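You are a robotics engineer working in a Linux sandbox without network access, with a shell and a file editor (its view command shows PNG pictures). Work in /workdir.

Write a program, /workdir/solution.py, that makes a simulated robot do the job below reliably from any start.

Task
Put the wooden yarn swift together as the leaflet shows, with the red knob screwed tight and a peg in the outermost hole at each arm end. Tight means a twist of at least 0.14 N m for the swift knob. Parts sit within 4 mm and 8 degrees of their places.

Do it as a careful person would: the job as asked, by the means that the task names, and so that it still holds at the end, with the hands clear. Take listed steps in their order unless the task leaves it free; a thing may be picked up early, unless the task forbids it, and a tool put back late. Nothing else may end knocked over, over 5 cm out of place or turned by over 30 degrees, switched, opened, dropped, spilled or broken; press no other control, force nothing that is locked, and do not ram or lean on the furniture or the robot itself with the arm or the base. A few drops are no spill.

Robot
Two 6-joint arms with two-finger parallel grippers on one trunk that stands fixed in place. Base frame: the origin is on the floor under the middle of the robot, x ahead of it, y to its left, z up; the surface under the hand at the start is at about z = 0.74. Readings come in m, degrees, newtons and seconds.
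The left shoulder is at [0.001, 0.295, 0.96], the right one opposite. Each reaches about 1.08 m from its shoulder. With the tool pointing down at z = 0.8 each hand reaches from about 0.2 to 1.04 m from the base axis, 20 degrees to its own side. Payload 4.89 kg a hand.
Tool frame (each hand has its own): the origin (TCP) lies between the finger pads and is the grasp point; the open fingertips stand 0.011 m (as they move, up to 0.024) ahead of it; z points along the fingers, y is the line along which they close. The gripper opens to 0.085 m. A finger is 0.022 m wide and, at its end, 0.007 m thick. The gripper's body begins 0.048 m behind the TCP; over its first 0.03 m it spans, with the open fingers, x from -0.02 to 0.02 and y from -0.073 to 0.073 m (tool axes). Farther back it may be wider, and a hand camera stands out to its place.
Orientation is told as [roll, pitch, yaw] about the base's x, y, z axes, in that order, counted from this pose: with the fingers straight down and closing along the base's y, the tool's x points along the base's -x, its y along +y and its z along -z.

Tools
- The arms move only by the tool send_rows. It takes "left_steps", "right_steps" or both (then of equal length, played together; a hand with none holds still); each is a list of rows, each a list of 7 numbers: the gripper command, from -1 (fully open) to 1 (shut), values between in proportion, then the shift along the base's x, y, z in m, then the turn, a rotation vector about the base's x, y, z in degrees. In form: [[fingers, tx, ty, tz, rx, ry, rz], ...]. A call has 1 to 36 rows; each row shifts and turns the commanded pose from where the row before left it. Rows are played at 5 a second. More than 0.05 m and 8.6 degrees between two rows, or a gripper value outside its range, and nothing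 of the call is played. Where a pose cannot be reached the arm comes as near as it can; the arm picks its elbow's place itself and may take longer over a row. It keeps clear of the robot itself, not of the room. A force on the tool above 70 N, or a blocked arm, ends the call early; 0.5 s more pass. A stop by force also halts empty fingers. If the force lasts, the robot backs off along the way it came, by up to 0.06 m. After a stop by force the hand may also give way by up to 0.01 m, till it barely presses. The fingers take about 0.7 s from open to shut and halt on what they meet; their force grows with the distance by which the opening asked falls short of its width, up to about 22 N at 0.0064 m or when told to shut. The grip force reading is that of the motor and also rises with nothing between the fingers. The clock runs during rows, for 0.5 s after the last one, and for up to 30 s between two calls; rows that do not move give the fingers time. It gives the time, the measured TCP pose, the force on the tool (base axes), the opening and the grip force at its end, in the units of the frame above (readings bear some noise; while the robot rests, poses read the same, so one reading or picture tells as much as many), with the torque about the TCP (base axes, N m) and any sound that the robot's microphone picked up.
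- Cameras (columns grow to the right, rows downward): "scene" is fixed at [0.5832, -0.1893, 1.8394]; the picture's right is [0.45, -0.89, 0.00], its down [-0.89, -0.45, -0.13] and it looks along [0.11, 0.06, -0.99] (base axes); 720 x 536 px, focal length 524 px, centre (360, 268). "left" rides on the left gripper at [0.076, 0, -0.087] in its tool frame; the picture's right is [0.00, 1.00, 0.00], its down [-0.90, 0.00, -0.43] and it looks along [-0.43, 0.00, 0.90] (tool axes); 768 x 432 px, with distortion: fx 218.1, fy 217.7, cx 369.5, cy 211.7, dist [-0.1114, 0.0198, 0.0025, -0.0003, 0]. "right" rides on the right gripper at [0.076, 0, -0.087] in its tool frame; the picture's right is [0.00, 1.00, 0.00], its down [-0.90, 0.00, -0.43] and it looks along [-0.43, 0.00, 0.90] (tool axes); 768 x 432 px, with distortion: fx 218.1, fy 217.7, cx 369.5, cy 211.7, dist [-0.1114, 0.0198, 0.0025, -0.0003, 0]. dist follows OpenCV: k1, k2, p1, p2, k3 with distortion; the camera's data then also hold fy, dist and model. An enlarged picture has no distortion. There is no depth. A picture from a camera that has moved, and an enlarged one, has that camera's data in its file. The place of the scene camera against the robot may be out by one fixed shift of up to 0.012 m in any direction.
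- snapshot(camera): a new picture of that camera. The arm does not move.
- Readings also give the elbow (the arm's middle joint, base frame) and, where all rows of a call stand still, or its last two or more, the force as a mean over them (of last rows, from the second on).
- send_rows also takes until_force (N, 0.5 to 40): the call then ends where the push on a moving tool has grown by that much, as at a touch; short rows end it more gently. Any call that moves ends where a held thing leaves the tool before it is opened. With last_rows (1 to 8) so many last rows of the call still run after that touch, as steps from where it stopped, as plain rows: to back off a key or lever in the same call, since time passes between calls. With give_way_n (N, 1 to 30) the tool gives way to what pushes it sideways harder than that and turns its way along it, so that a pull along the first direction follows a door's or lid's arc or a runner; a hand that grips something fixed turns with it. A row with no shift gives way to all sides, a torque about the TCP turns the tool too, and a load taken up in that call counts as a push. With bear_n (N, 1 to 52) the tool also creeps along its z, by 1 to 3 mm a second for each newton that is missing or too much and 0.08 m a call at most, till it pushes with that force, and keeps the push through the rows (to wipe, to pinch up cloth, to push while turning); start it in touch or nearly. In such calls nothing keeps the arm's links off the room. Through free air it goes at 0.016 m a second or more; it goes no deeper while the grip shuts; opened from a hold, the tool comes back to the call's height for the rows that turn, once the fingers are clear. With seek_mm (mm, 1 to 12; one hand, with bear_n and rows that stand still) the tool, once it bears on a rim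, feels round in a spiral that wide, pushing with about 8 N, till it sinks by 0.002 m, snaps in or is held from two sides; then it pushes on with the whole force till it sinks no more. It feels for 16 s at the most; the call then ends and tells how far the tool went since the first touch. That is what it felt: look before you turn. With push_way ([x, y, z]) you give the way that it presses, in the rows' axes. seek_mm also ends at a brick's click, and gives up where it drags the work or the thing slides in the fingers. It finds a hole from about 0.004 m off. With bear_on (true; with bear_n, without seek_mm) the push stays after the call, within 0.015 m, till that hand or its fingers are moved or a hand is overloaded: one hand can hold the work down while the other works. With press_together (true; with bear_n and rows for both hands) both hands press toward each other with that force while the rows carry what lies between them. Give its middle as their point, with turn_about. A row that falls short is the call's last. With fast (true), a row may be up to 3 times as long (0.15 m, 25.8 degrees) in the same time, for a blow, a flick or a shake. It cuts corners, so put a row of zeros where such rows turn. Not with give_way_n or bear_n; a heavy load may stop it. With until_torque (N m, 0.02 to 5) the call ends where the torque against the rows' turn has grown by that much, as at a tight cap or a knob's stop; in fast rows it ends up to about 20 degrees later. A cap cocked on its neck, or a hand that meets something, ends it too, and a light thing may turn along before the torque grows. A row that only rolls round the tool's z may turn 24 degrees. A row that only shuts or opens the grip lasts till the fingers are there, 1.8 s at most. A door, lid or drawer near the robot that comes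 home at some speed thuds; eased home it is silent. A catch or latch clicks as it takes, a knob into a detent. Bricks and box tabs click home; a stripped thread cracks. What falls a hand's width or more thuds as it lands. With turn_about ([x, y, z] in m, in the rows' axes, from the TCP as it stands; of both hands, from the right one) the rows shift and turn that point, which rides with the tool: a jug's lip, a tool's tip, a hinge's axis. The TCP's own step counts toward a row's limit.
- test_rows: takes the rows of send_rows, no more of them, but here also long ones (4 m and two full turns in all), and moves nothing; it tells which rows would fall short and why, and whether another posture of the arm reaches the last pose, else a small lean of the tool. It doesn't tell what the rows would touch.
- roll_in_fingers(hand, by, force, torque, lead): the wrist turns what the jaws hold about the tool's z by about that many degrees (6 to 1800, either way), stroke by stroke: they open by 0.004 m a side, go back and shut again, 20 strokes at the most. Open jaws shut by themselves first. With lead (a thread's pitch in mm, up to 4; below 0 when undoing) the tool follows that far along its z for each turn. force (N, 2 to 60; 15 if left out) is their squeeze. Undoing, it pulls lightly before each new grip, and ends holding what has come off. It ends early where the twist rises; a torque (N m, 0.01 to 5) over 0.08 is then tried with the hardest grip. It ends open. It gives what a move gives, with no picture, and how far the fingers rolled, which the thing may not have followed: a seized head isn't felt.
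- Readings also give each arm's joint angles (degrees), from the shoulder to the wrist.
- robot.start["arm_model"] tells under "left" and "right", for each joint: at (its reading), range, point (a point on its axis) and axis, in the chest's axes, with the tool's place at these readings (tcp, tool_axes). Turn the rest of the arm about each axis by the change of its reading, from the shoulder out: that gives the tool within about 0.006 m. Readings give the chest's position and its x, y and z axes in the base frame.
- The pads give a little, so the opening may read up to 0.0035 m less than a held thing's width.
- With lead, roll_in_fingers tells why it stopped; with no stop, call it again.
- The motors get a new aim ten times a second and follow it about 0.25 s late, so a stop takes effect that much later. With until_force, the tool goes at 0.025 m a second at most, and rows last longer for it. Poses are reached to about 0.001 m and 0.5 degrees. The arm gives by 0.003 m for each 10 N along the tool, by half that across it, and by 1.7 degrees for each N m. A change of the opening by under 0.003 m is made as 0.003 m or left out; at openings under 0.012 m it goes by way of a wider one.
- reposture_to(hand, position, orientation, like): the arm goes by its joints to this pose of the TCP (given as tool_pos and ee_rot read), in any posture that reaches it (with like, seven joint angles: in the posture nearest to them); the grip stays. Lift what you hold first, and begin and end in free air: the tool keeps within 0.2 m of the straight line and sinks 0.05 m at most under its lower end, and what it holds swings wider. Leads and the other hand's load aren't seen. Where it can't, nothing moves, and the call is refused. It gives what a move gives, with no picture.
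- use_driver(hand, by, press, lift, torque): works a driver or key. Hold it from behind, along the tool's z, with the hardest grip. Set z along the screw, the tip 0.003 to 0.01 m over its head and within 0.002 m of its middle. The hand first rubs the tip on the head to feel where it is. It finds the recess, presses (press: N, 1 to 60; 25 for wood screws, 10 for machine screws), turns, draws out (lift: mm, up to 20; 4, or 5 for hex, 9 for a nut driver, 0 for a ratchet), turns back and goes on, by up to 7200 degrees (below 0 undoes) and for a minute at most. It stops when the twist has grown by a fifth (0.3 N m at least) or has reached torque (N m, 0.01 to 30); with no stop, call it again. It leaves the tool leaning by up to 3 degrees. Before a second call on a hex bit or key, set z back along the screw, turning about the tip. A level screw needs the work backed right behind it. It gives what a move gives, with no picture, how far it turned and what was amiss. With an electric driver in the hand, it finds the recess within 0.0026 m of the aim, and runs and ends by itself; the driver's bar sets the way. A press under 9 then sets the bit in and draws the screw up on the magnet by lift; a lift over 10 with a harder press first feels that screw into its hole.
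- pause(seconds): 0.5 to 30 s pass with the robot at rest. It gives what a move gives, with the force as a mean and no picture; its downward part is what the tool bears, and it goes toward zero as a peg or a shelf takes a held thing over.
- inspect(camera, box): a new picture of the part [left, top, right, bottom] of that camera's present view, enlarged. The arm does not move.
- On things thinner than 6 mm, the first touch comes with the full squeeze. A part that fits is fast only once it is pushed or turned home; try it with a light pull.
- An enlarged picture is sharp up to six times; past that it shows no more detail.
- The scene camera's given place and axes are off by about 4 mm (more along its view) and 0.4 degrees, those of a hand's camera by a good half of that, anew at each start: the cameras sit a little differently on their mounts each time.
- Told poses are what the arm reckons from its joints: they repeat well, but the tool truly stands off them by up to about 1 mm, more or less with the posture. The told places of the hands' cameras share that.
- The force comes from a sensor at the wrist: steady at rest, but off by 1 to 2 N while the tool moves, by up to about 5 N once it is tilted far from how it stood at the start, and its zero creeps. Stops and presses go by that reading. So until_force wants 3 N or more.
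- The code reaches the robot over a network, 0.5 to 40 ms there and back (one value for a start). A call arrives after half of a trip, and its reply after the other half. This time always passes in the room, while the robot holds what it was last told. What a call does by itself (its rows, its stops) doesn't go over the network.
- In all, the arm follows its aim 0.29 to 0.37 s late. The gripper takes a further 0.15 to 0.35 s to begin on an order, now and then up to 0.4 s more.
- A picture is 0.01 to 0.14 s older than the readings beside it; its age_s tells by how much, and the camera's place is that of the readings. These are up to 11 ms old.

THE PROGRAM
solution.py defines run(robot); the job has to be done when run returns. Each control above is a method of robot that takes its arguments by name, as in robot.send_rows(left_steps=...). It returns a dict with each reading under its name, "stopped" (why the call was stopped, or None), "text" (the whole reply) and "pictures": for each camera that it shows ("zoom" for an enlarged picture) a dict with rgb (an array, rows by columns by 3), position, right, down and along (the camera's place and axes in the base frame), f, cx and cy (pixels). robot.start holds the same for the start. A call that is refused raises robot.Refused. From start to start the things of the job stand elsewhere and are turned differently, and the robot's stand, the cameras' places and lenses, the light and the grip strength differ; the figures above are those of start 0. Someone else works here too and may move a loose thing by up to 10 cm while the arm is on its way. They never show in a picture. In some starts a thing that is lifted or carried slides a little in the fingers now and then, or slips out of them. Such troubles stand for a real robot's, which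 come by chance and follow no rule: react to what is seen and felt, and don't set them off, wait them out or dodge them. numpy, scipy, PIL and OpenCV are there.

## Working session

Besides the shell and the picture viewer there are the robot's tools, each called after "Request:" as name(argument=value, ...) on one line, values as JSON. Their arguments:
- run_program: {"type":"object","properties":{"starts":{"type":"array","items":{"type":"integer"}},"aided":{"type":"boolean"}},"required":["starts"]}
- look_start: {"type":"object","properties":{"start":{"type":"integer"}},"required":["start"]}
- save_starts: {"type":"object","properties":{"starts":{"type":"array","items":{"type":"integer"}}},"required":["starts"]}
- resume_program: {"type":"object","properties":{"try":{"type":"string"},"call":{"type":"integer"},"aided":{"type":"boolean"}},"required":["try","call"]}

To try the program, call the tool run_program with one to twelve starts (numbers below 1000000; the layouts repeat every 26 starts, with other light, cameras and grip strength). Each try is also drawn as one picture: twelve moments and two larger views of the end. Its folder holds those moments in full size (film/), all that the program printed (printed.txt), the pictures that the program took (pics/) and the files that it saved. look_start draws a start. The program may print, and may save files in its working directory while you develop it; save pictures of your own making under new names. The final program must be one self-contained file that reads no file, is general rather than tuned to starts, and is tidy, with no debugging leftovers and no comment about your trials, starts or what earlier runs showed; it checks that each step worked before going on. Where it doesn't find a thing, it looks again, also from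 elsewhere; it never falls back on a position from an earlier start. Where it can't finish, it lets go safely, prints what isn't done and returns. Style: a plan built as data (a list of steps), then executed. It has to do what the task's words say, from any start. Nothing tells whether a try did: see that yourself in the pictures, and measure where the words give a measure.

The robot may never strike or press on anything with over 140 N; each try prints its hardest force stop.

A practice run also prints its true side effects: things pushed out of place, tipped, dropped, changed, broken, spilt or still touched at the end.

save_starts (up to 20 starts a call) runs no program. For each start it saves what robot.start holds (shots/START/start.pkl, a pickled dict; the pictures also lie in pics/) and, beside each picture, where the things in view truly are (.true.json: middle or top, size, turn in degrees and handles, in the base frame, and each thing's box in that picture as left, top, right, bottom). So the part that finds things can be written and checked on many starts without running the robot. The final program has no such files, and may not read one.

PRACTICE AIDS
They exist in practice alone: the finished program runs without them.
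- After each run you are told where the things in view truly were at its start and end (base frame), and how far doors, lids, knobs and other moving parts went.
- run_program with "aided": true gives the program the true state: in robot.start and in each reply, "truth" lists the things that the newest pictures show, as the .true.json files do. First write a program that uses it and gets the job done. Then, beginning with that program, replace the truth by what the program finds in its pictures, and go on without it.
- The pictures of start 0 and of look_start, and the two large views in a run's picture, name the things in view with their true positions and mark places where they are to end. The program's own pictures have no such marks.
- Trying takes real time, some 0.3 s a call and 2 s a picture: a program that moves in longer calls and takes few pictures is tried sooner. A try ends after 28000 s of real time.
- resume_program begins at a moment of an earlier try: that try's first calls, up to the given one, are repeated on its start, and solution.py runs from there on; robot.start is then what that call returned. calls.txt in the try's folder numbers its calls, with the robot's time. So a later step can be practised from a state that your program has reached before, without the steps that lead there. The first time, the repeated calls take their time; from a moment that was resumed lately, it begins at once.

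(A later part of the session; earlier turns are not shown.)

```bash
cd /workdir; ls; wc -l src/*; cat build.sh; cat src/h_steps.py
```

```text
backups
build.sh
data
pics
runs
scratch
shots
solution.py
src
start0
   111 src/a_geometry.py
   327 src/b_shapes.py
   270 src/c_vision.py
    95 src/cc_fallen.py
    86 src/d_map.py
   180 src/e_hand.py
   316 src/f_bench.py
   269 src/g_looking.py
   583 src/h_steps.py
    46 src/i_plan.py
  2283 total
#!/bin/bash
# usage: build.sh [final | dev [run_dir step [extra.py]]]
cd /workdir; cat src/*.py > solution.py
if [ "$1" != final ]; then cat scratch/hook.py >> solution.py
 [ -n "$2" ] && [ "$2" != - ] && echo "RESUME = ('/workdir/runs/$2', $3)" >> solution.py
 [ -n "$4" ] && cat $4 >> solution.py
fi
mkdir -p /tmp/b; cd /tmp/b; python /workdir/solution.py


# ---------------------------------------------------------------- picking up and putting down

class Handler(Looker):
    """Moves loose things about on the table."""

    def __init__(self, robot):
        super().__init__(robot)
        self.site = None

    def stance_at(self, hand, thing, goal, hold):
        poses = twins(thing.shape, raised(goal, 5 * MM if thing.shape is WASHER else 0))
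        lift = max(HOVER, TABLE + PIN.height + 15 * MM - goal[2, 3])
        return best_stance(self.bench, hand, thing, poses, inverse(hold), thing.shape.width_in(hold), lift)

    def choose_grip(self, things, goal, loose):
        """The hand, thing and grip with which picking up and, if there is a goal, putting there go most easily.

        Of like things, the earlier ones in the list are preferred.
        """
        best, shape = (np.inf,), things[0].shape
        for grip in sorted(grips_of(things[0], loose), key=lambda grip: grip.cost):
            for hand, (rank, thing) in itertools.product(self.hands, enumerate(things)):
                if grip.cost >= best[0]:
                    break
                poses = [thing.pose] if thing.tumbled else twins(shape, thing.pose)
                start = best_stance(self.bench, hand, thing, poses, grip.tool, grip.width)
                cost = grip.cost + start.cost + 0.4 * rank
                if cost < best[0] and goal is not None:
                    cost += self.stance_at(hand, thing, goal, inverse(grip.tool)).cost
                best = min(best, (cost, hand, thing, grip, start), key=lambda entry: entry[0])
        return best[1:]

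    def approach(self, hand, thing, grip, stance, lift=HOVER):
        """Look at a thing from above it and line the fingers up. Returns the pose that they have to sink to."""
        twin = inverse(thing.pose) @ stance.pose
        hand.opening = max(stance.opening, thing.shape.size[1] + 30 * MM)
        self.travel(hand, raised(stance.pose @ grip.tool, lift))
        if not self.look_at(hand, thing):
            raise thing.doubt("is not where it was")
        thing.pose = raised(thing.pose, (stance.pose - thing.pose)[2, 3]) @ twin
        hand.opening = stance.opening
        hand.settle(raised(thing.pose @ grip.tool, lift - 10 * MM), play=0.6 * MM)
        return thing.pose @ grip.tool

    def grasp(self, hand, thing, grip, stance):
        """Close the fingers on a thing. For a washer that lies about, their tips first feel for what it lies on."""
        tool = self.approach(hand, thing, grip, stance)
        if hand.sink(tool[2, 3], 3.5 * MM, 5) and (hand.pose - tool)[2, 3] > 2 * MM:
            raise thing.doubt("has something beside it that the fingers met")
        if thing.shape is WASHER and not thing.racked:
            hand.opening = grip.width + 6 * MM
            hand.play([hand.aim])
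            hand.sink(tool[2, 3] - 5.5 * MM, 0.6 * MM, 3)
        hand.set_opening(0.0)
        if abs(hand.width - grip.width) > 3 * MM:
            hand.set_opening(stance.opening)
            raise thing.doubt("did not come between the fingers as it should")
        hand.held, hand.hold = thing, inverse(raised(tool, (hand.pose - tool)[2, 3])) @ thing.pose

    def take(self, hand, thing, grip, stance):
        """Grip a thing and lift it clear."""
        self.grasp(hand, thing, grip, stance)
        thing.taken_from, thing.racked = [thing.pose] * bool(thing.flat or thing.racked), False
        hand.move(raised(hand.aim, (30 if thing.shape is PEG else 15) * MM), pace=8 * MM)

    def let_go(self, hand, opening):
        """Open the fingers and rise clear of what they held."""
        thing, hand.held = hand.held, None
        thing.pose = hand.pose @ hand.hold
        hand.set_opening(opening)
        hand.move(raised(hand.aim, HOVER), pace=10 * MM)

    def lower(self, hand, tool, entry, notch):
        """Feel the held thing down toward a tool pose, past any mere catch. Returns how far above that it rests."""
        for height, pace in ((entry - 5 * MM, 1.2 * MM), (notch + 4 * MM, 3 * MM), (-3 * MM, 1.2 * MM)):
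            while (before := (hand.pose - tool)[2, 3]) > height and hand.sink(tool[2, 3] + height, pace):
                left = (hand.pose - tool)[2, 3]
                if not 2 * MM < left < min(before - MM, entry - 3 * MM):
                    return left
        return (hand.pose - tool)[2, 3]

    def put_down(self, hand, spots):
        """Put the held thing on the first of some spots that the hand can manage, or the next if it meets something.

        If it comes to rest too high at both, it hangs lower in the fingers than was seen, and is on the table.
        """
        thing = hand.held
        stances = (self.stance_at(hand, thing, spot, hand.hold) for spot in spots)
        stances, tries = itertools.islice((stance for stance in stances if stance.pose is not None), 2), 0
        for tries, stance in enumerate(stances, 1):
            self.travel(hand, raised(stance.pose, HOVER) @ inverse(hand.hold))
            self.measure_hold(hand)
            tool = stance.pose @ inverse(hand.hold)
            hand.move(raised(tool, 35 * MM))
            if self.lower(hand, tool, 45 * MM, 4 * MM) < 6 * MM:
                break
        else:
            if tries < 2:
                raise Trouble(f"the {thing.name} cannot be put down there")
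        self.let_go(hand, stance.opening)
        thing.pose = stance.pose
        if not self.look_at(hand, thing):
            raise thing.doubt("does not lie as it should")

    def hand_over(self, giver, quarters):
        """Pass the held bar to the other hand, which takes it as if it lay rolled by so many quarter turns."""
        bar, tool, taker = giver.held, inverse(giver.hold), self.other(giver)
        grip = min(rolled_grips(bar.shape, quarters), key=lambda grip: grip.tool[0, 3] * tool[0, 3])
        pose = meeting_pose(bar.shape, {giver: tool, taker: grip.tool})
        self.travel(giver, pose @ tool)
        taker.opening = WIDEST
        self.cross(taker, pose @ grip.tool @ DRAWN_BACK)
        taker.move(pose @ grip.tool, pace=8 * MM)
        taker.set_opening(0.0)
        taken = abs(taker.width - grip.width) < 3 * MM
        if taken:
            giver.held, taker.held, taker.hold = None, bar, inverse(grip.tool)
        free = giver if taken else taker
        free.set_opening(WIDEST)
        free.move(free.aim @ DRAWN_BACK, pace=10 * MM)
        self.park(free)
        if not taken:
            raise Trouble(f"the {taker.name} hand did not get hold of the {bar.name}")
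        return taker

    def roll_upright(self, bar):
        """Pick up a bar that lies on its side or back and bring it the right way up. Returns the hand that has it."""
        way, quarters = self.choose_grip([bar], None, loose=True), quarters_of(bar.pose)
        if not way:
            raise Trouble(f"the {bar.name} cannot be gripped where it lies")
        self.take(*way)
        hand = way[0]
        while quarters:
            quarters -= np.sign(quarters)
            hand = self.hand_over(hand, quarters)
        return hand

    def lay(self, thing, spots):
        """Move a thing to the first of some spots on the table that can be managed."""
        if not thing.shape.round and self.is_far(thing):
            self.slide_near(thing)
        for spot in spots:
            way = self.choose_grip([thing], spot, loose=True)
            if way:
                self.take(*way)
                return self.put_down(way[0], [spot])
        raise Trouble(f"there is no way to move the {thing.name}")

    def spots_for(self, thing, hands):
        """Poses for a thing out of the way on the table: standing, and lying on its side or back."""
        shape = thing.shape
        spots = free_spots(self.bench, hands, thing, outline_at(self.site, thing))
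        spots = spots or free_spots(self.bench, hands, thing, [])
        if shape.round:
            ways = [(shape.size[0], turn(UP * yaw) @ turn((0, 90, 0)))
                    for yaw in range(0, 360, 30) if shape is not WASHER]
        else:
            ways = [(shape.size[2 - quarters % 2], turn((90 * quarters, 0, 0))) for quarters in (1, 2, 3)]
        return spots, [spot @ shape.posed(UP * height / 2, rotation) for spot in spots for height, rotation in ways]

    def lay_aside(self, thing, goal=None):
        """Set a thing up out of the way or, if it has tumbled too awkwardly, lay it so that it can be gripped."""
        if thing.shape is WASHER and thing.low:
            return self.push_clear(thing)
        if thing.tumbled and not thing.shape.round:
            hand = self.roll_upright(thing)
            return self.put_down(hand, self.spots_for(thing, [hand])[0])
        spots, lying = self.spots_for(thing, self.hands)
        goal = next(iter(spots), None) if goal is None else goal
        handy = (spot for spot in lying * bool(thing.tumbled)
                 if self.choose_grip([Thing(thing.name, thing.shape, spot)], goal, loose=True))
        self.lay(thing, itertools.chain(spots * (thing.shape is not PEG), handy))

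    def choose_slide(self, thing):
        """A shift that brings a far thing near, what is in its way, and the hand and press that can do it."""
        ways = [(hand, press, best_stance(self.bench, hand, thing, twins(thing.shape, thing.pose), press.tool,
                                          press.width, 25 * MM))
                for hand, press in itertools.product(self.hands, presses_on(thing.shape))]
        ways = sorted((way for way in ways if way[2].pose is not None), key=lambda way: way[1].cost + way[2].cost)
        slides = slides_of(self.bench, self.hands, thing)
        for (shift, blockers), (hand, press, stance) in itertools.product(slides, ways):
            path = [shifted(stance.pose, shift * share) @ press.tool for share in np.linspace(1, 0, 12)]
            if all(np.isfinite(hand.strain(pose))
                   and self.bench.room(hand, pose, press.width, thing, *blockers) > 6 * MM for pose in path):
                return shift, blockers, hand, press, stance
        raise Trouble(f"the {thing.name} lies out of reach")

    def is_far(self, thing):
        """Whether a thing lies too far off to be gripped well."""
        if min(overreach(hand, thing.pose[:3, 3], 0.9) for hand in self.hands) < 0:
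            return False
        way = self.choose_grip([thing], None, loose=True)
        return not way or way[2].cost + way[3].cost > 3

    def touch_down(self, hand, thing, press, stance):
        """Set the fingertips down on or beside a thing."""
        height = self.approach(hand, thing, press, stance._replace(opening=press.width), 25 * MM)[2, 3]
        if not hand.sink(height - 12 * MM, 1.5 * MM) or hand.pose[2, 3] > height + 6 * MM:
            raise thing.doubt("was missed by the fingertips")

    def slide_near(self, bar):
        """Slide a bar nearer with the fingertips on top of it, once what lies in its way has been moved."""
        shift, blockers, hand, press, stance = self.choose_slide(bar)
        lane = [(bar.shape, shifted(bar.pose, shift * share)) for share in np.linspace(0, 1, 8)]
        for blocker in blockers:
            self.lay(blocker, free_spots(self.bench, self.hands, blocker, lane))
        self.touch_down(hand, bar, press, stance)
        hand.press([hand.aim] * 8, 9)
        hand.press(hand.between(hand.aim, shifted(hand.aim, shift), 7 * MM), 9)
        bar.pose, hand.opening = shifted(bar.pose, shift), WIDEST
        hand.move(raised(hand.aim, HOVER), pace=10 * MM)
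        if not self.look_at(hand, bar, 20 * MM):
            raise Trouble(f"the {bar.name} did not slide along")

    def push_clear(self, washer):
        """Push a washer away from the things that it lies on or against, with shut fingers behind its rim."""
        middle, others = apply(washer.pose, WASHER.middle), self.bench.besides(washer)

        def gap(way):
            end = middle + along(way) * 45 * MM
            return min(self.bench.map.inside(end), *(footprint_gap(*other, end) for other in others))

        ways = sorted((way for way in range(0, 360, 15) if gap(way) > 10 * MM), key=gap, reverse=True)
        for way, hand, yaw in itertools.product(ways, self.hands, (90, -90)):
            press = Grip(tool_pose((-27 * MM, 0, reach_of_fingers(0) + 4 * MM), yaw), 0.0, 0)
            stance = best_stance(self.bench, hand, washer, [level(*middle, way)], press.tool, press.width)
            if stance.pose is not None:
                break
        else:
            raise Trouble("the fingers cannot get at the washer")
        self.touch_down(hand, washer, press, stance)
        start = raised(hand.aim, MM)
        end = shifted(start, along(way) * 48 * MM)
        hand.move(start, end, raised(end, HOVER), pace=4 * MM)
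        hand.opening = WIDEST
        if not self.seek(washer):
            raise washer.doubt("was pushed out of sight")


# ---------------------------------------------------------------- building

# The twist in N m at which the knob is tight, and how often a step is tried.
TIGHT = 0.14
TRIES = 5

# How far forward and sideways a hand may step, in millimetres, to see past its load.
SIDESTEPS = [(0, 0), (45, 0), (0, 45), (0, -45), (45, 45), (45, -45), (25, 0), (-30, 55), (-30, -55)]


class Worker(Handler):
    """Puts the parts on the swift."""

    def place_of(self, seat):
        """Where a part belongs, by what has been put together so far."""
        carrier = self.bench.one(seat.on).pose
        return level(*apply(carrier, (seat.out, 0, 0))[:2], TABLE + seat.height, yaw_of(carrier) + seat.yaw)

    def stands_in(self, thing):
        """Whether a part has entered the seat that it was taken to."""
        if thing.seat is None or thing.seated:
            return False
        place = self.place_of(thing.seat)
        square = thing.shape.round or abs(wrap(yaw_of(thing.pose) - yaw_of(place), 180)) < 5
        return square and apart(thing.pose, place) < 7 * MM and slant(thing.pose) < 8 \
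            and (thing.pose - place)[2, 3] < thing.seat.entry - 2 * MM

    def take_for(self, seat):
        """Pick up a part for a seat: a stray one, else a near one. If no grip suits, it is first laid better."""
        goal = self.place_of(seat)
        things = [thing for thing in self.bench.things if thing.shape is seat.shape and not thing.seated]
< truncated lines 303-330 >
..._shape(hand.width).hides(pose, marks, eye)
            hidden |= hand.held.shape.hides(pose @ hand.hold, marks, eye)
            if not hidden.any() and np.isfinite(hand.strain(pose)) and self.room_on_way(hand, [pose]) > 8 * MM:
                return self.travel(hand, pose)
        self.travel(hand, tool)

    def sight_hole(self, hand, seat):
        """Fit the end of an arm, which may sag or rise, to a close-up. Returns the picture and the hole's place."""
        arm, mouth = self.bench.one(seat.on), raised(self.place_of(seat), seat.entry)
        view = hand.close_up(middle_of(WASHER, mouth, 30 * MM))
        end, best = arm.pose @ level(seat.out, 0, 0), Fit(None, 0.0, {})
        for tilt in (0, 1.2, -1.2, 2.4, -2.4):
            guess = nudge(arm.pose, (0, 0, 0, 0, tilt, 0)) @ level(seat.out, 0, 0)
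            fit = locate([view], group(end, [(arm.shape, arm.pose)]), guess, 14 * MM, 4, 2 if tilt else 0.5,
                         self.bench.near(mouth, arm))
            best = max(best, fit, key=lambda fit: fit.score)
            if best.score > 0.85:
                break
        if best.score < 0.4:
            raise Trouble("the end of the arm is not where it was")
        self.bench.shift(self.bench.rotor(), end, level(*best.pose[:2, 3], end[2, 3], yaw_of(best.pose)))
        return view, best.pose[:3, 3] + UP * (TABLE + seat.height - end[2, 3])

    def sight_pin(self, hand, seat):
        """Fit the swift and then its pin to a close-up. Returns the picture and the place of the pin."""
        foot = self.bench.one(PIN_FOOT)
        top = max(thing.pose[2, 3] + thing.shape.height for thing in self.bench.swift())
        view = hand.close_up(np.vstack([middle_of(SPACER, level(*foot.pose[:2, 3], top - SPACER.height), 20 * MM),
                                        apply(foot.pose, PIN.hull()[-8:] * (4, 4, 1))]))
        if not self.fit_swift([view], 8 * MM, 3):
            raise Trouble("the swift is not where it was")
        fit = refine([view], PIN, foot.pose, (1, 1, 0.3, 0, 0, 0), 1.2 * MM, self.bench.near(foot.pose, foot))
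        return view, (*(fit.pose if fit.score > 0.4 else foot.pose)[:2, 3], TABLE + seat.height)

    def sight_seat(self, hand, seat):
        """A close-up of a seat, and where exactly a part has to sit by that picture."""
        view, place = (self.sight_hole if seat.out else self.sight_pin)(hand, seat)
        return view, level(*place, yaw_of(self.place_of(seat)))

    def line_up(self, hand, seat):
        """Bring the held part just over its seat. Returns the tool's pose with the part seated, and the stance."""
        thing, goal = hand.held, self.place_of(seat)
        stance = self.stance_at(hand, thing, goal, hand.hold)
        if stance.pose is None:
            raise Trouble(f"the {thing.name} sits badly in the fingers")
        yaw, clear = yaw_of(stance.pose), seat.entry + seat.notch + (22 if thing.shape is PEG else 14) * MM
        mouth = goal[:3, 3] + UP * (seat.entry + seat.notch)
        self.look_past_load(hand, raised(level(*goal[:3, 3], yaw), clear) @ inverse(hand.hold), mouth)
        self.measure_hold(hand)
        _, seen = self.sight_seat(hand, seat)
        yaw += 0 if thing.shape.round else wrap(yaw_of(seen) - yaw, 180)
        tool = level(*seen[:3, 3], yaw) @ inverse(hand.hold)
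        hand.move(raised(tool, clear), pace=10 * MM)
        hand.settle(raised(tool, seat.entry + 4 * MM), apply(hand.hold, UP * seat.notch))
        return tool, stance

    def fit_on(self, hand, seat):
        """Lower the held part into its seat, feeling for the hole if need be. Returns as line_up does."""
        for _ in range(3):
            tool, stance = self.line_up(hand, seat)
            left = self.lower(hand, tool, seat.entry, seat.notch)
            for _ in range(2):
                if 5.5 * MM < left < seat.entry + 4 * MM:
                    hand.press([hand.aim] * 3, 5, seek_mm=4)
                    left = self.lower(hand, tool, seat.entry, seat.notch)
            if left < 5.5 * MM:
                return tool, stance
            hand.move(raised(hand.aim, seat.entry + 14 * MM - left), pace=6 * MM)
        raise Trouble(f"the {hand.held.name} does not go into its place")

    def confirm(self, hand, thing, proud=4.5 * MM):
        """Check with a close-up that a part sits in its seat, and no more than so proud of it."""
        seat = thing.seat
        thing.pose = raised(thing.pose, TABLE + seat.height - thing.pose[2, 3])
        view, place = self.sight_seat(hand, seat)
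        place = place @ level(0, 0, 0, 180 * (abs(wrap(yaw_of(thing.pose) - yaw_of(place))) > 90))
        spread = (0.4, 0.4, 5, 3, 3, 0) if thing.shape is PEG else (0.5, 0.5, 5, 0, 0, 0 if thing.shape.round else 3)
        sag = TABLE + seat.height - place[2, 3]
        others = [(shape, raised(pose, -sag)) for shape, pose in self.bench.near(place, thing)]
        fit = max((refine([view], thing.shape, raised(place, lift), spread, 3 * MM, others, place)
                   for lift in (0, 5 * MM, 10 * MM)), key=lambda fit: fit.score)
        if fit.marks.get("body", fit.score) < 0.45 or (fit.pose - place)[2, 3] > proud:
            raise thing.doubt("is not in its place")
        thing.settle_at(level(*place[:2, 3], TABLE + seat.height, yaw_of(fit.pose)))

    def twist_in(self, hand, seat):
        """Work a peg into its tight hole by twisting it to and fro: a push hard enough by itself would tip the swift.

        The arm sags under the push, so the peg is leant outward to suit. Returns whether it went all the way in.
        """
        def is_free(pose):
            return hand.posture(pose)[0] < 0.996 and self.bench.room(hand, pose, hand.width, hand.held) > 3 * MM

        peg = hand.aim @ hand.hold
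        outward = along(bearing((peg - self.bench.one(PIN_FOOT).pose)[:3, 3]))
        leant = pose_of(peg[:3, 3], turn(np.cross(UP, outward) * 3) @ peg[:3, :3]) @ inverse(hand.hold)
        hand.press(hand.between(hand.aim, leant, MM, 0.5), 6)
        for _ in range(8):
            before = hand.pose[2, 3]
            strokes = [hand.aim @ hand.hold @ level(0, 0, 0, yaw) @ inverse(hand.hold)
                       for yaw in (5, 10, 15, 10, 5, 0, -5, -10, -15, -10, -5, 0) * 3]
            hand.press([pose if is_free(pose) else hand.aim for pose in strokes], 6)
            if before - hand.pose[2, 3] < 0.5 * MM:
                break
        return (hand.pose @ hand.hold)[2, 3] < TABLE + seat.height - 4 * MM

    def free_hands(self):
        """Draw the hands out of the work and put what they hold back where it came from, or else aside."""
        for hand in self.hands:
            thing = hand.held
            if thing:
                lift = TABLE + PIN.height + 15 * MM - (hand.aim @ hand.hold)[2, 3]
                hand.move(raised(hand.aim, max(0.0, lift)), pace=6 * MM)
                home, thing.taken_from = thing.taken_from, []
                standing, lying = self.spots_for(thing, [hand])
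                self.put_down(hand, home + (lying + standing if thing.shape is PEG else standing + lying))
            else:
                hand.set_opening(max(hand.opening, hand.width + 10 * MM))
            hand.move(raised(hand.aim, max(0.0, TABLE + 0.2 - hand.aim[2, 3])), pace=20 * MM)

    def is_astray(self, thing):
        """Whether a loose part lies badly or in the way. Pegs and washers are picked up from wherever they lie."""
        if not thing.known or thing.seated or thing.shape in (RACK, LEAFLET, PEG, WASHER):
            return False
        if not thing.flat:
            return not (thing.shape is KNOB and self.stands_in(thing))
        points = apply(thing.pose, thing.shape.hull())
        return any(footprint_gap(*bar, points).min() < 10 * MM for bar in outline_at(self.site, thing))

    def recover(self):
        """After some trouble: free the hands, see where everything is now, and put right what lies astray."""
        self.free_hands()
        for _ in range(5):
            missing = self.survey()
            if self.bench.swift():
                self.site = self.bench.one(PIN_FOOT).pose
            for thing in filter(self.stands_in, self.bench.things):
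                place = self.place_of(thing.seat)
                if thing.known and thing.shape is not PEG and (thing.pose - place)[2, 3] < 4 * MM:
                    thing.settle_at(level(*place[:3, 3], yaw_of(thing.pose)))
            astray = list(filter(self.is_astray, self.bench.things))
            if not astray:
                break
            self.lay_aside(max(astray, key=lambda thing: apply(thing.pose, thing.shape.middle)[2]))
        if missing or astray:
            raise Trouble(f"the {(missing + astray)[0].name} is lost or lies badly")

    def carry_out(self, action, details):
        """Do one step of the plan; after trouble, recover and try again, giving things a wider berth."""
        for attempt in range(TRIES):
            self.berth = min(BERTH + attempt * 10 * MM, 45 * MM)
            try:
                if attempt:
                    self.recover()
                return action(self, *details)
            except (Trouble, ValueError, self.robot.Refused) as trouble:
                print(f"Trouble: {trouble}")
        raise Stuck("one step kept going wrong")

    def stand_down(self):
        """Put down whatever is held and take the hands clear."""
        for _ in range(TRIES):
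            try:
                self.free_hands()
                for hand in self.hands:
                    self.park(hand)
                return
            except (Trouble, ValueError, self.robot.Refused) as trouble:
                print(f"Trouble: {trouble}")

    # ------------------------------------------------------------ the kinds of step

    def find_parts(self):
        missing = self.survey()
        if missing:
            raise Stuck(f"the {missing[0].name} is nowhere to be seen")

    def gather(self):
        """Bring the bars that lie too far off within reach."""
        for bar in map(self.bench.one, YAWS):
            if self.is_far(bar):
                self.slide_near(bar)

    def make_room(self):
        """Choose where to build, move aside what lies there, and fetch small parts from where they would be cut off."""
        for site, blockers in choose_site(self.bench, self.hands):
            if all(free_spots(self.bench, self.hands, thing, outline_at(site, thing)) for thing in blockers):
                self.site = site
                for thing in sorted(blockers, key=lambda thing: thing.shape.round):
                    self.lay_aside(thing)
                for thing in filter(self.is_far, map(self.bench.one, (SPACER, KNOB))):
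                    self.lay_aside(thing)
                return
        raise Stuck("there is no room to build the swift")

    def set_foot(self):
        foot = self.bench.one(PIN_FOOT)
        if apart(foot.pose, self.site) > 5 * MM or abs(wrap(yaw_of(foot.pose) - yaw_of(self.site), 180)) > 3:
            self.lay(foot, [self.site])
        foot.seated = True

    def is_filled(self, seat):
        return any(thing.seat == seat for thing in self.bench.swift())

    def put_on(self, seat):
        if not self.bench.swift():
            self.set_foot()
        if not self.is_filled(seat):
            hand = self.take_for(seat)
            thing = hand.held
            _, stance = self.fit_on(hand, seat)
            self.let_go(hand, stance.opening)
            self.confirm(hand, thing)

    def start_knob(self, seat):
        """Set the knob on the pin and give it half a turn under a light push, so that its thread takes."""
        knob = self.bench.one(KNOB)
        if self.is_filled(seat):
            return
        if self.stands_in(knob):
            hand, _, _, stance = way = self.way_to(knob)
            self.grasp(*way)
        else:
            hand = self.take_for(seat)
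            tool, stance = self.line_up(hand, seat)
            hand.sink(tool[2, 3], 1.2 * MM)
            if (hand.pose - tool)[2, 3] > seat.entry - 2.5 * MM:
                hand.press([hand.aim] * 3, 4, seek_mm=4)
            if not 4 * MM < (hand.pose - tool)[2, 3] < seat.entry - 2.5 * MM:
                raise Trouble("the knob does not go on the pin")
        angle = min(180, hand.posture(hand.aim)[2] + 160)
        hand.press(hand.swing((hand.pose @ hand.hold)[:3, 3], angle, 8), 3)
        self.let_go(hand, stance.opening)
        knob.settle_at(level(*knob.pose[:3, 3]))

    def wrench(self, hand):
        """Grip the knob hard and turn it on by small steps. Returns the greatest twist that was felt."""
        slack, twists = hand.twist, []
        hand.set_opening(0.0)
        while len(twists) < 8 and sum(twist > TIGHT * 1.3 for twist in twists) < 2:
            hand.press([hand.aim] * 2 + hand.swing(hand.aim[:3, 3], 4, 1), 2.5)
            twists.append(hand.twist - slack)
        hand.set_opening(50 * MM)
        return sorted(twists)[-2]

    def tighten(self, seat):
        """Run the knob down its thread, twist it tight and check that it has come all the way down."""
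        self.start_knob(seat)
        hand, knob, _, _ = way = self.way_to(self.bench.one(KNOB))
        tool = self.approach(*way)
        hand.sink(tool[2, 3], 3.5 * MM, 5)
        for _ in range(6):
            resists = hand.roll(1080)
            hand.move(raised(tool, (hand.pose - tool)[2, 3]))
            if resists and self.wrench(hand) > TIGHT * 1.1:
                hand.move(raised(tool, HOVER), pace=10 * MM)
                return self.confirm(hand, knob, 3 * MM)
        raise knob.doubt("does not get tight")

    def leave_peg(self, hand, tool, stance, proud):
        """Bring the arm level again by its peg, let go and check the peg."""
        peg = hand.held
        hand.move(tool, pace=3 * MM)
        self.let_go(hand, stance.opening)
        self.confirm(hand, peg, proud)

    def put_peg(self, seats):
        """Fill a hole: one where a peg stands half in, the one across from a lone peg, or else the farthest."""
        for peg in filter(self.stands_in, self.bench.things):
            hand, _, _, stance = way = self.way_to(peg)
            self.grasp(*way)
            self.twist_in(hand, peg.seat)
            tool = level(*peg.pose[:2, 3], TABLE + peg.seat.height, yaw_of(peg.pose)) @ inverse(hand.hold)
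            return self.leave_peg(hand, tool, stance, 4 * MM)
        free = [seat for seat in seats if not self.is_filled(seat)]
        seat = max(free, key=lambda seat: self.place_of(seat)[0, 3] - sum(other.on is seat.on for other in free))
        hand = self.take_for(seat)
        for _ in range(3):
            tool, stance = self.line_up(hand, seat)
            hand.sink(tool[2, 3] - 5 * MM, 1.2 * MM, 3)
            if self.twist_in(hand, seat):
                return self.leave_peg(hand, tool, stance, 2.8 * MM)
            hand.move(raised(tool, seat.entry + 14 * MM), pace=4 * MM)
        raise Trouble("the peg does not go into its hole")
```

```bash
cd /workdir; cat src/e_hand.py src/i_plan.py
```

```text
# ---------------------------------------------------------------- the hands

DOWN = np.diag([-1.0, 1.0, -1.0])
WIDEST = 85 * MM


def tool_pose(position, yaw=0.0, lean=0.0):
    """The tool pointing down and leaning toward the yaw; its camera is on the side away from the yaw."""
    return pose_of(position, turn(UP * yaw) @ turn((0, -lean, 0)) @ DOWN)


class Hand:
    """One arm with its gripper and camera. It keeps track of the pose it was told and of what it holds."""

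    def __init__(self, robot, name):
        self.robot, self.name = robot, name
        model = robot.start["arm_model"][name]
        points, axes = np.array(model["point"]), np.array(model["axis"])
        self.base = points[0] + robot.start["chest position"]
        self.sideways = (points[5] - points[0]) @ axes[1]
        self.span = np.linalg.norm(np.cross(np.diff(points[[1, 3, 4]], axis=0), axes[1]), axis=1).sum()
        self.wrist = abs((points[6] - points[5]) @ axes[5])
        self.length = abs((model["tcp"] - points[5]) @ axes[6])
        self.offset = np.zeros(3)
        self.read(robot.start)
        self.aim, self.opening = self.pose, WIDEST
        self.lens = View(robot.start["pictures"][name])
        self.camera, self.mount = inverse(self.pose) @ self.lens.told, np.eye(4)
        self.held, self.hold, self.idle_push = None, None, 0.0

    def read(self, reply):
        angles = reply[f"{self.name}_ee_rot"]
        self.pose = pose_of(reply[f"{self.name}_tool_pos"] + self.offset,
                            Rotation.from_euler("xyz", angles, degrees=True).as_matrix() @ DOWN)
        self.width = reply[f"{self.name}_width"]
        self.push = reply[f"{self.name}_force"][2]
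        self.twist = reply[f"{self.name}_torque"][2]

    def correct(self, mount, shift):
        """Take over how the camera sits on its mount and how far the arm's reckoning is out."""
        self.mount, self.offset = mount, self.offset + shift
        self.pose, self.aim = shifted(self.pose, shift), shifted(self.aim, shift)

    def bones(self, pose):
        """For a tool pose: the arm's heading, the axis of the middle wrist joint, and where the forearm ends."""
        centre = pose[:3, 3] - self.length * pose[:3, 2] - self.base
        heading = bearing(centre) - np.degrees(np.arcsin(np.clip(self.sideways / np.hypot(*centre[:2]), -1, 1)))
        across = along(heading + 90)
        outward = unit(np.cross(pose[:3, 2], across))
        return heading, outward, centre - self.sideways * across - self.wrist * outward

    def posture(self, pose):
        """For a tool pose: the share of its span that the arm needs, its heading and the tool's spin from that."""
        heading, outward, joint = self.bones(pose)
        return np.linalg.norm(joint) / self.span, heading, bearing(-outward @ pose[:3, :2])

    def hulls(self, pose, opening):
        """Balls (x, y, z and radius) that cover the gripper, and balls that cover wrist and forearm."""
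        gripper = gripper_hull(opening)
        gripper[:, :3] = apply(pose, gripper[:, :3])
        heading, _, joint = self.bones(pose)
        across = along(heading + 90)
        elbow = (joint + unit(np.cross(joint, across)) * np.sqrt(max(self.span ** 2 - joint @ joint, 0))) / 2
        links = np.vstack([np.linspace(joint, joint + self.sideways * across, 4), np.linspace(joint, elbow, 9)])
        return gripper, np.insert(links + self.base, 3, 62 * MM, axis=1)

    def strain(self, pose):
        """How awkward a pose is for the arm; infinite where it is out of reach."""
        stretch, _, spin = self.posture(pose)
        if not 0.4 < stretch < 0.994 or abs(spin) > 170 or slant(pose) < 120:
            return np.inf
        return 3 * ramp(stretch, 0.95, 0.994) ** 2 + (spin / 170) ** 2

    def drawn_in(self, pose):
        """The pose, brought toward the arm's base as far as is needed to reach it."""
        while self.posture(pose)[0] > 0.996:
            pose = shifted(pose, along(self.posture(pose)[1]) * -MM)
        return pose

    def between(self, start, end, pace, turn_pace=8):
        """Poses on the way from one pose to another; the wrist never turns through its dead angle."""
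        ends = []
        for pose in (start, end):
            _, heading, spin = self.posture(pose)
            lean = turn_between(turn(UP * (heading + spin)) @ DOWN, pose[:3, :3])
            ends.append(np.concatenate([pose[:3, 3], lean, [heading + spin]]))
        change = ends[1] - ends[0]
        count = max(np.linalg.norm(change[:3]) / pace, (np.linalg.norm(change[3:6]) + abs(change[6])) / turn_pace, 1)
        return [pose_of(v[:3], turn(v[3:6]) @ turn(UP * v[6]) @ DOWN)
                for v in np.linspace(*ends, int(np.ceil(count)) + 1)[1:]]

    def play(self, poses, **options):
        """Send the rows that lead through the poses. Returns why the arm stopped early, if it did."""
        fingers = 1 - 2 * self.opening / WIDEST
        for first in range(0, len(poses), 36):
            path = [self.aim, *poses[first:first + 36]]
            rows = [[float(value) for value in (fingers, *(b - a)[:3, 3], *turn_between(a[:3, :3], b[:3, :3]))]
                    for a, b in zip(path, path[1:])]
            reply = self.robot.send_rows(**{f"{self.name}_steps": rows}, **options)
            self.read(reply)
            astray = np.linalg.norm((self.pose - path[-1])[:3, 3]) > 2.5 * MM
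            self.aim = self.pose if reply["stopped"] or astray else path[-1]
            self.check_hold()
            if reply["stopped"]:
                return reply["stopped"]
        return None

    def check_hold(self):
        if self.held and self.width < self.held.shape.width_in(self.hold) - 7 * MM:
            lost, self.held = self.held, None
            lost.pose = self.pose @ self.hold
            raise lost.doubt("slipped out of the fingers")

    def move(self, *targets, pace=40 * MM):
        """Go through free air and come to rest."""
        for way in (targets, targets[-1:]):
            stops = [self.aim, *way]
            path = [self.drawn_in(pose) for a, b in zip(stops, stops[1:]) for pose in self.between(a, b, pace)]
            stopped = self.play(path + path[-1:] * 2)
            if stopped:
                break
            if np.linalg.norm((self.pose - path[-1])[:3, 3]) < 2.5 * MM:
                return
        raise Trouble(f"the {self.name} hand did not get where it was sent ({stopped})")

    def sink(self, height, pace, force=4.0):
        """Go slowly straight down until the TCP is at a height, or to a touch. Returns whether there was one."""
        target = raised(self.aim, height - self.aim[2, 3])
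        return self.play(self.between(self.aim, target, pace), until_force=force) is not None

    def press(self, poses, force, **options):
        """Go through some poses while pressing straight down."""
        return self.play(poses, bear_n=max(1.0, float(force + self.idle_push)), push_way=[0, 0, -1], **options)

    def roll(self, angle):
        """Turn what stands between the fingers, stroke by stroke. Returns whether it began to resist."""
        reply = self.robot.roll_in_fingers(hand=self.name, by=angle, force=15, torque=0.07, lead=PITCH / MM)
        self.read(reply)
        self.aim, self.opening = self.pose, self.width
        return reply["stopped"] is not None

    def swing(self, axis, angle, step):
        """Poses that turn the tool clockwise about an upright line through a point."""
        centre = pose_of(axis)
        return [centre @ level(0, 0, 0, -yaw) @ inverse(centre) @ self.aim
                for yaw in np.arange(0, angle + step / 2, step)]

    def settle(self, target, point=(0, 0, 0), play=0.4 * MM):
        """Put a point of the tool right where a pose has it. Coming from one side makes the joints' friction repeat."""
        aside = UP * 5 * MM + along(self.posture(target)[1] + 90) * 2.5 * MM
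        for gain in (1, 1, 0.7, 0.5):
            self.aim = shifted(self.aim, gain * (apply(self.pose, point) - apply(self.aim, point)))
            self.play([shifted(target, aside * share) for share in (1, 1, 1, 0.5, 0, 0)])
            if np.linalg.norm((apply(self.pose, point) - apply(target, point))[:2]) < play:
                break
        self.aim, self.idle_push = raised(self.aim, (self.pose - self.aim)[2, 3]), self.push

    def set_opening(self, opening):
        self.opening = min(opening, WIDEST)
        self.play([self.aim])

    def view(self, picture):
        view = View({**picture, "position": picture["position"] + self.offset}, self.mount)
        view.tool = view.told @ inverse(self.camera)
        view.blockers.append((gripper_shape(self.width), view.tool))
        return view

    def overview(self):
        return self.view(self.robot.snapshot(camera=self.name)["pictures"][self.name])

    def close_up(self, points):
        """An enlarged picture of the region round some points."""
        pixels = self.lens.project(points, self.pose @ self.camera @ self.mount)
        low, high = np.clip(pixels.min(0), 0, self.lens.size), np.clip(pixels.max(0), 0, self.lens.size)
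        half = np.minimum(np.maximum((high - low) / 2 + 6, (64, 36)), self.lens.size / 2)
        middle = np.clip((low + high) / 2, half, self.lens.size - half)
        box = [int(round(value)) for value in (*(middle - half), *(middle + half))]
        return self.view(self.robot.inspect(camera=self.name, box=box)["pictures"]["zoom"])


# ---------------------------------------------------------------- the plan

# A part's seat: the part that carries it, how far out on that, how it is turned against it, the height of its
# underside over the table, how far it travels from entering to sitting, and how deep its notch has to mesh.
Seat = namedtuple("Seat", "shape on out yaw height entry notch")


def on_pin(shape, height, on=PIN_FOOT, yaw=0, notch=0):
    return Seat(shape, on, 0.0, yaw, height * MM, PIN.height - (height + notch) * MM, notch * MM)


OUTER_HOLES = [Seat(PEG, arm, out * MM, 0, 51 * MM, 16 * MM, 0.0)
               for arm in (LOWER_ARM, UPPER_ARM) for out in (190, -190)]

PLAN = [
    ("find the parts", Worker.find_parts),
    ("check the cameras", Worker.check_cameras),
    ("see where the parts lie now", Worker.find_parts),
    ("gather the parts", Worker.gather),
    ("make room", Worker.make_room),
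    ("set out the foot with the pin", Worker.set_foot),
    ("lay the cross foot over it", Worker.put_on, on_pin(CROSS_FOOT, 0, yaw=90, notch=12)),
    ("put on the spacer", Worker.put_on, on_pin(SPACER, 24)),
    ("put on the first washer", Worker.put_on, on_pin(WASHER, 46)),
    ("put on the lower arm", Worker.put_on, on_pin(LOWER_ARM, 49, yaw=45)),
    ("lay the upper arm over it", Worker.put_on, on_pin(UPPER_ARM, 49, on=LOWER_ARM, yaw=90, notch=9)),
    ("put on the second washer", Worker.put_on, on_pin(WASHER, 67)),
    ("set the knob on the pin", Worker.start_knob, on_pin(KNOB, 70.5)),
    ("screw the knob tight", Worker.tighten, on_pin(KNOB, 70.5)),
    *((f"put in the {nth} peg", Worker.put_peg, OUTER_HOLES) for nth in ("first", "second", "third", "fourth")),
]


def run(robot):
    worker = Worker(robot)
    for index, (_, action, *details) in enumerate(PLAN):
        try:
            worker.carry_out(action, details)
        except Exception as reason:
            print(f"Giving up: {reason}. Not done: " + "; ".join(name for name, *_ in PLAN[index:]))
            break
    else:
        print("The swift is together.")
    worker.stand_down()
```

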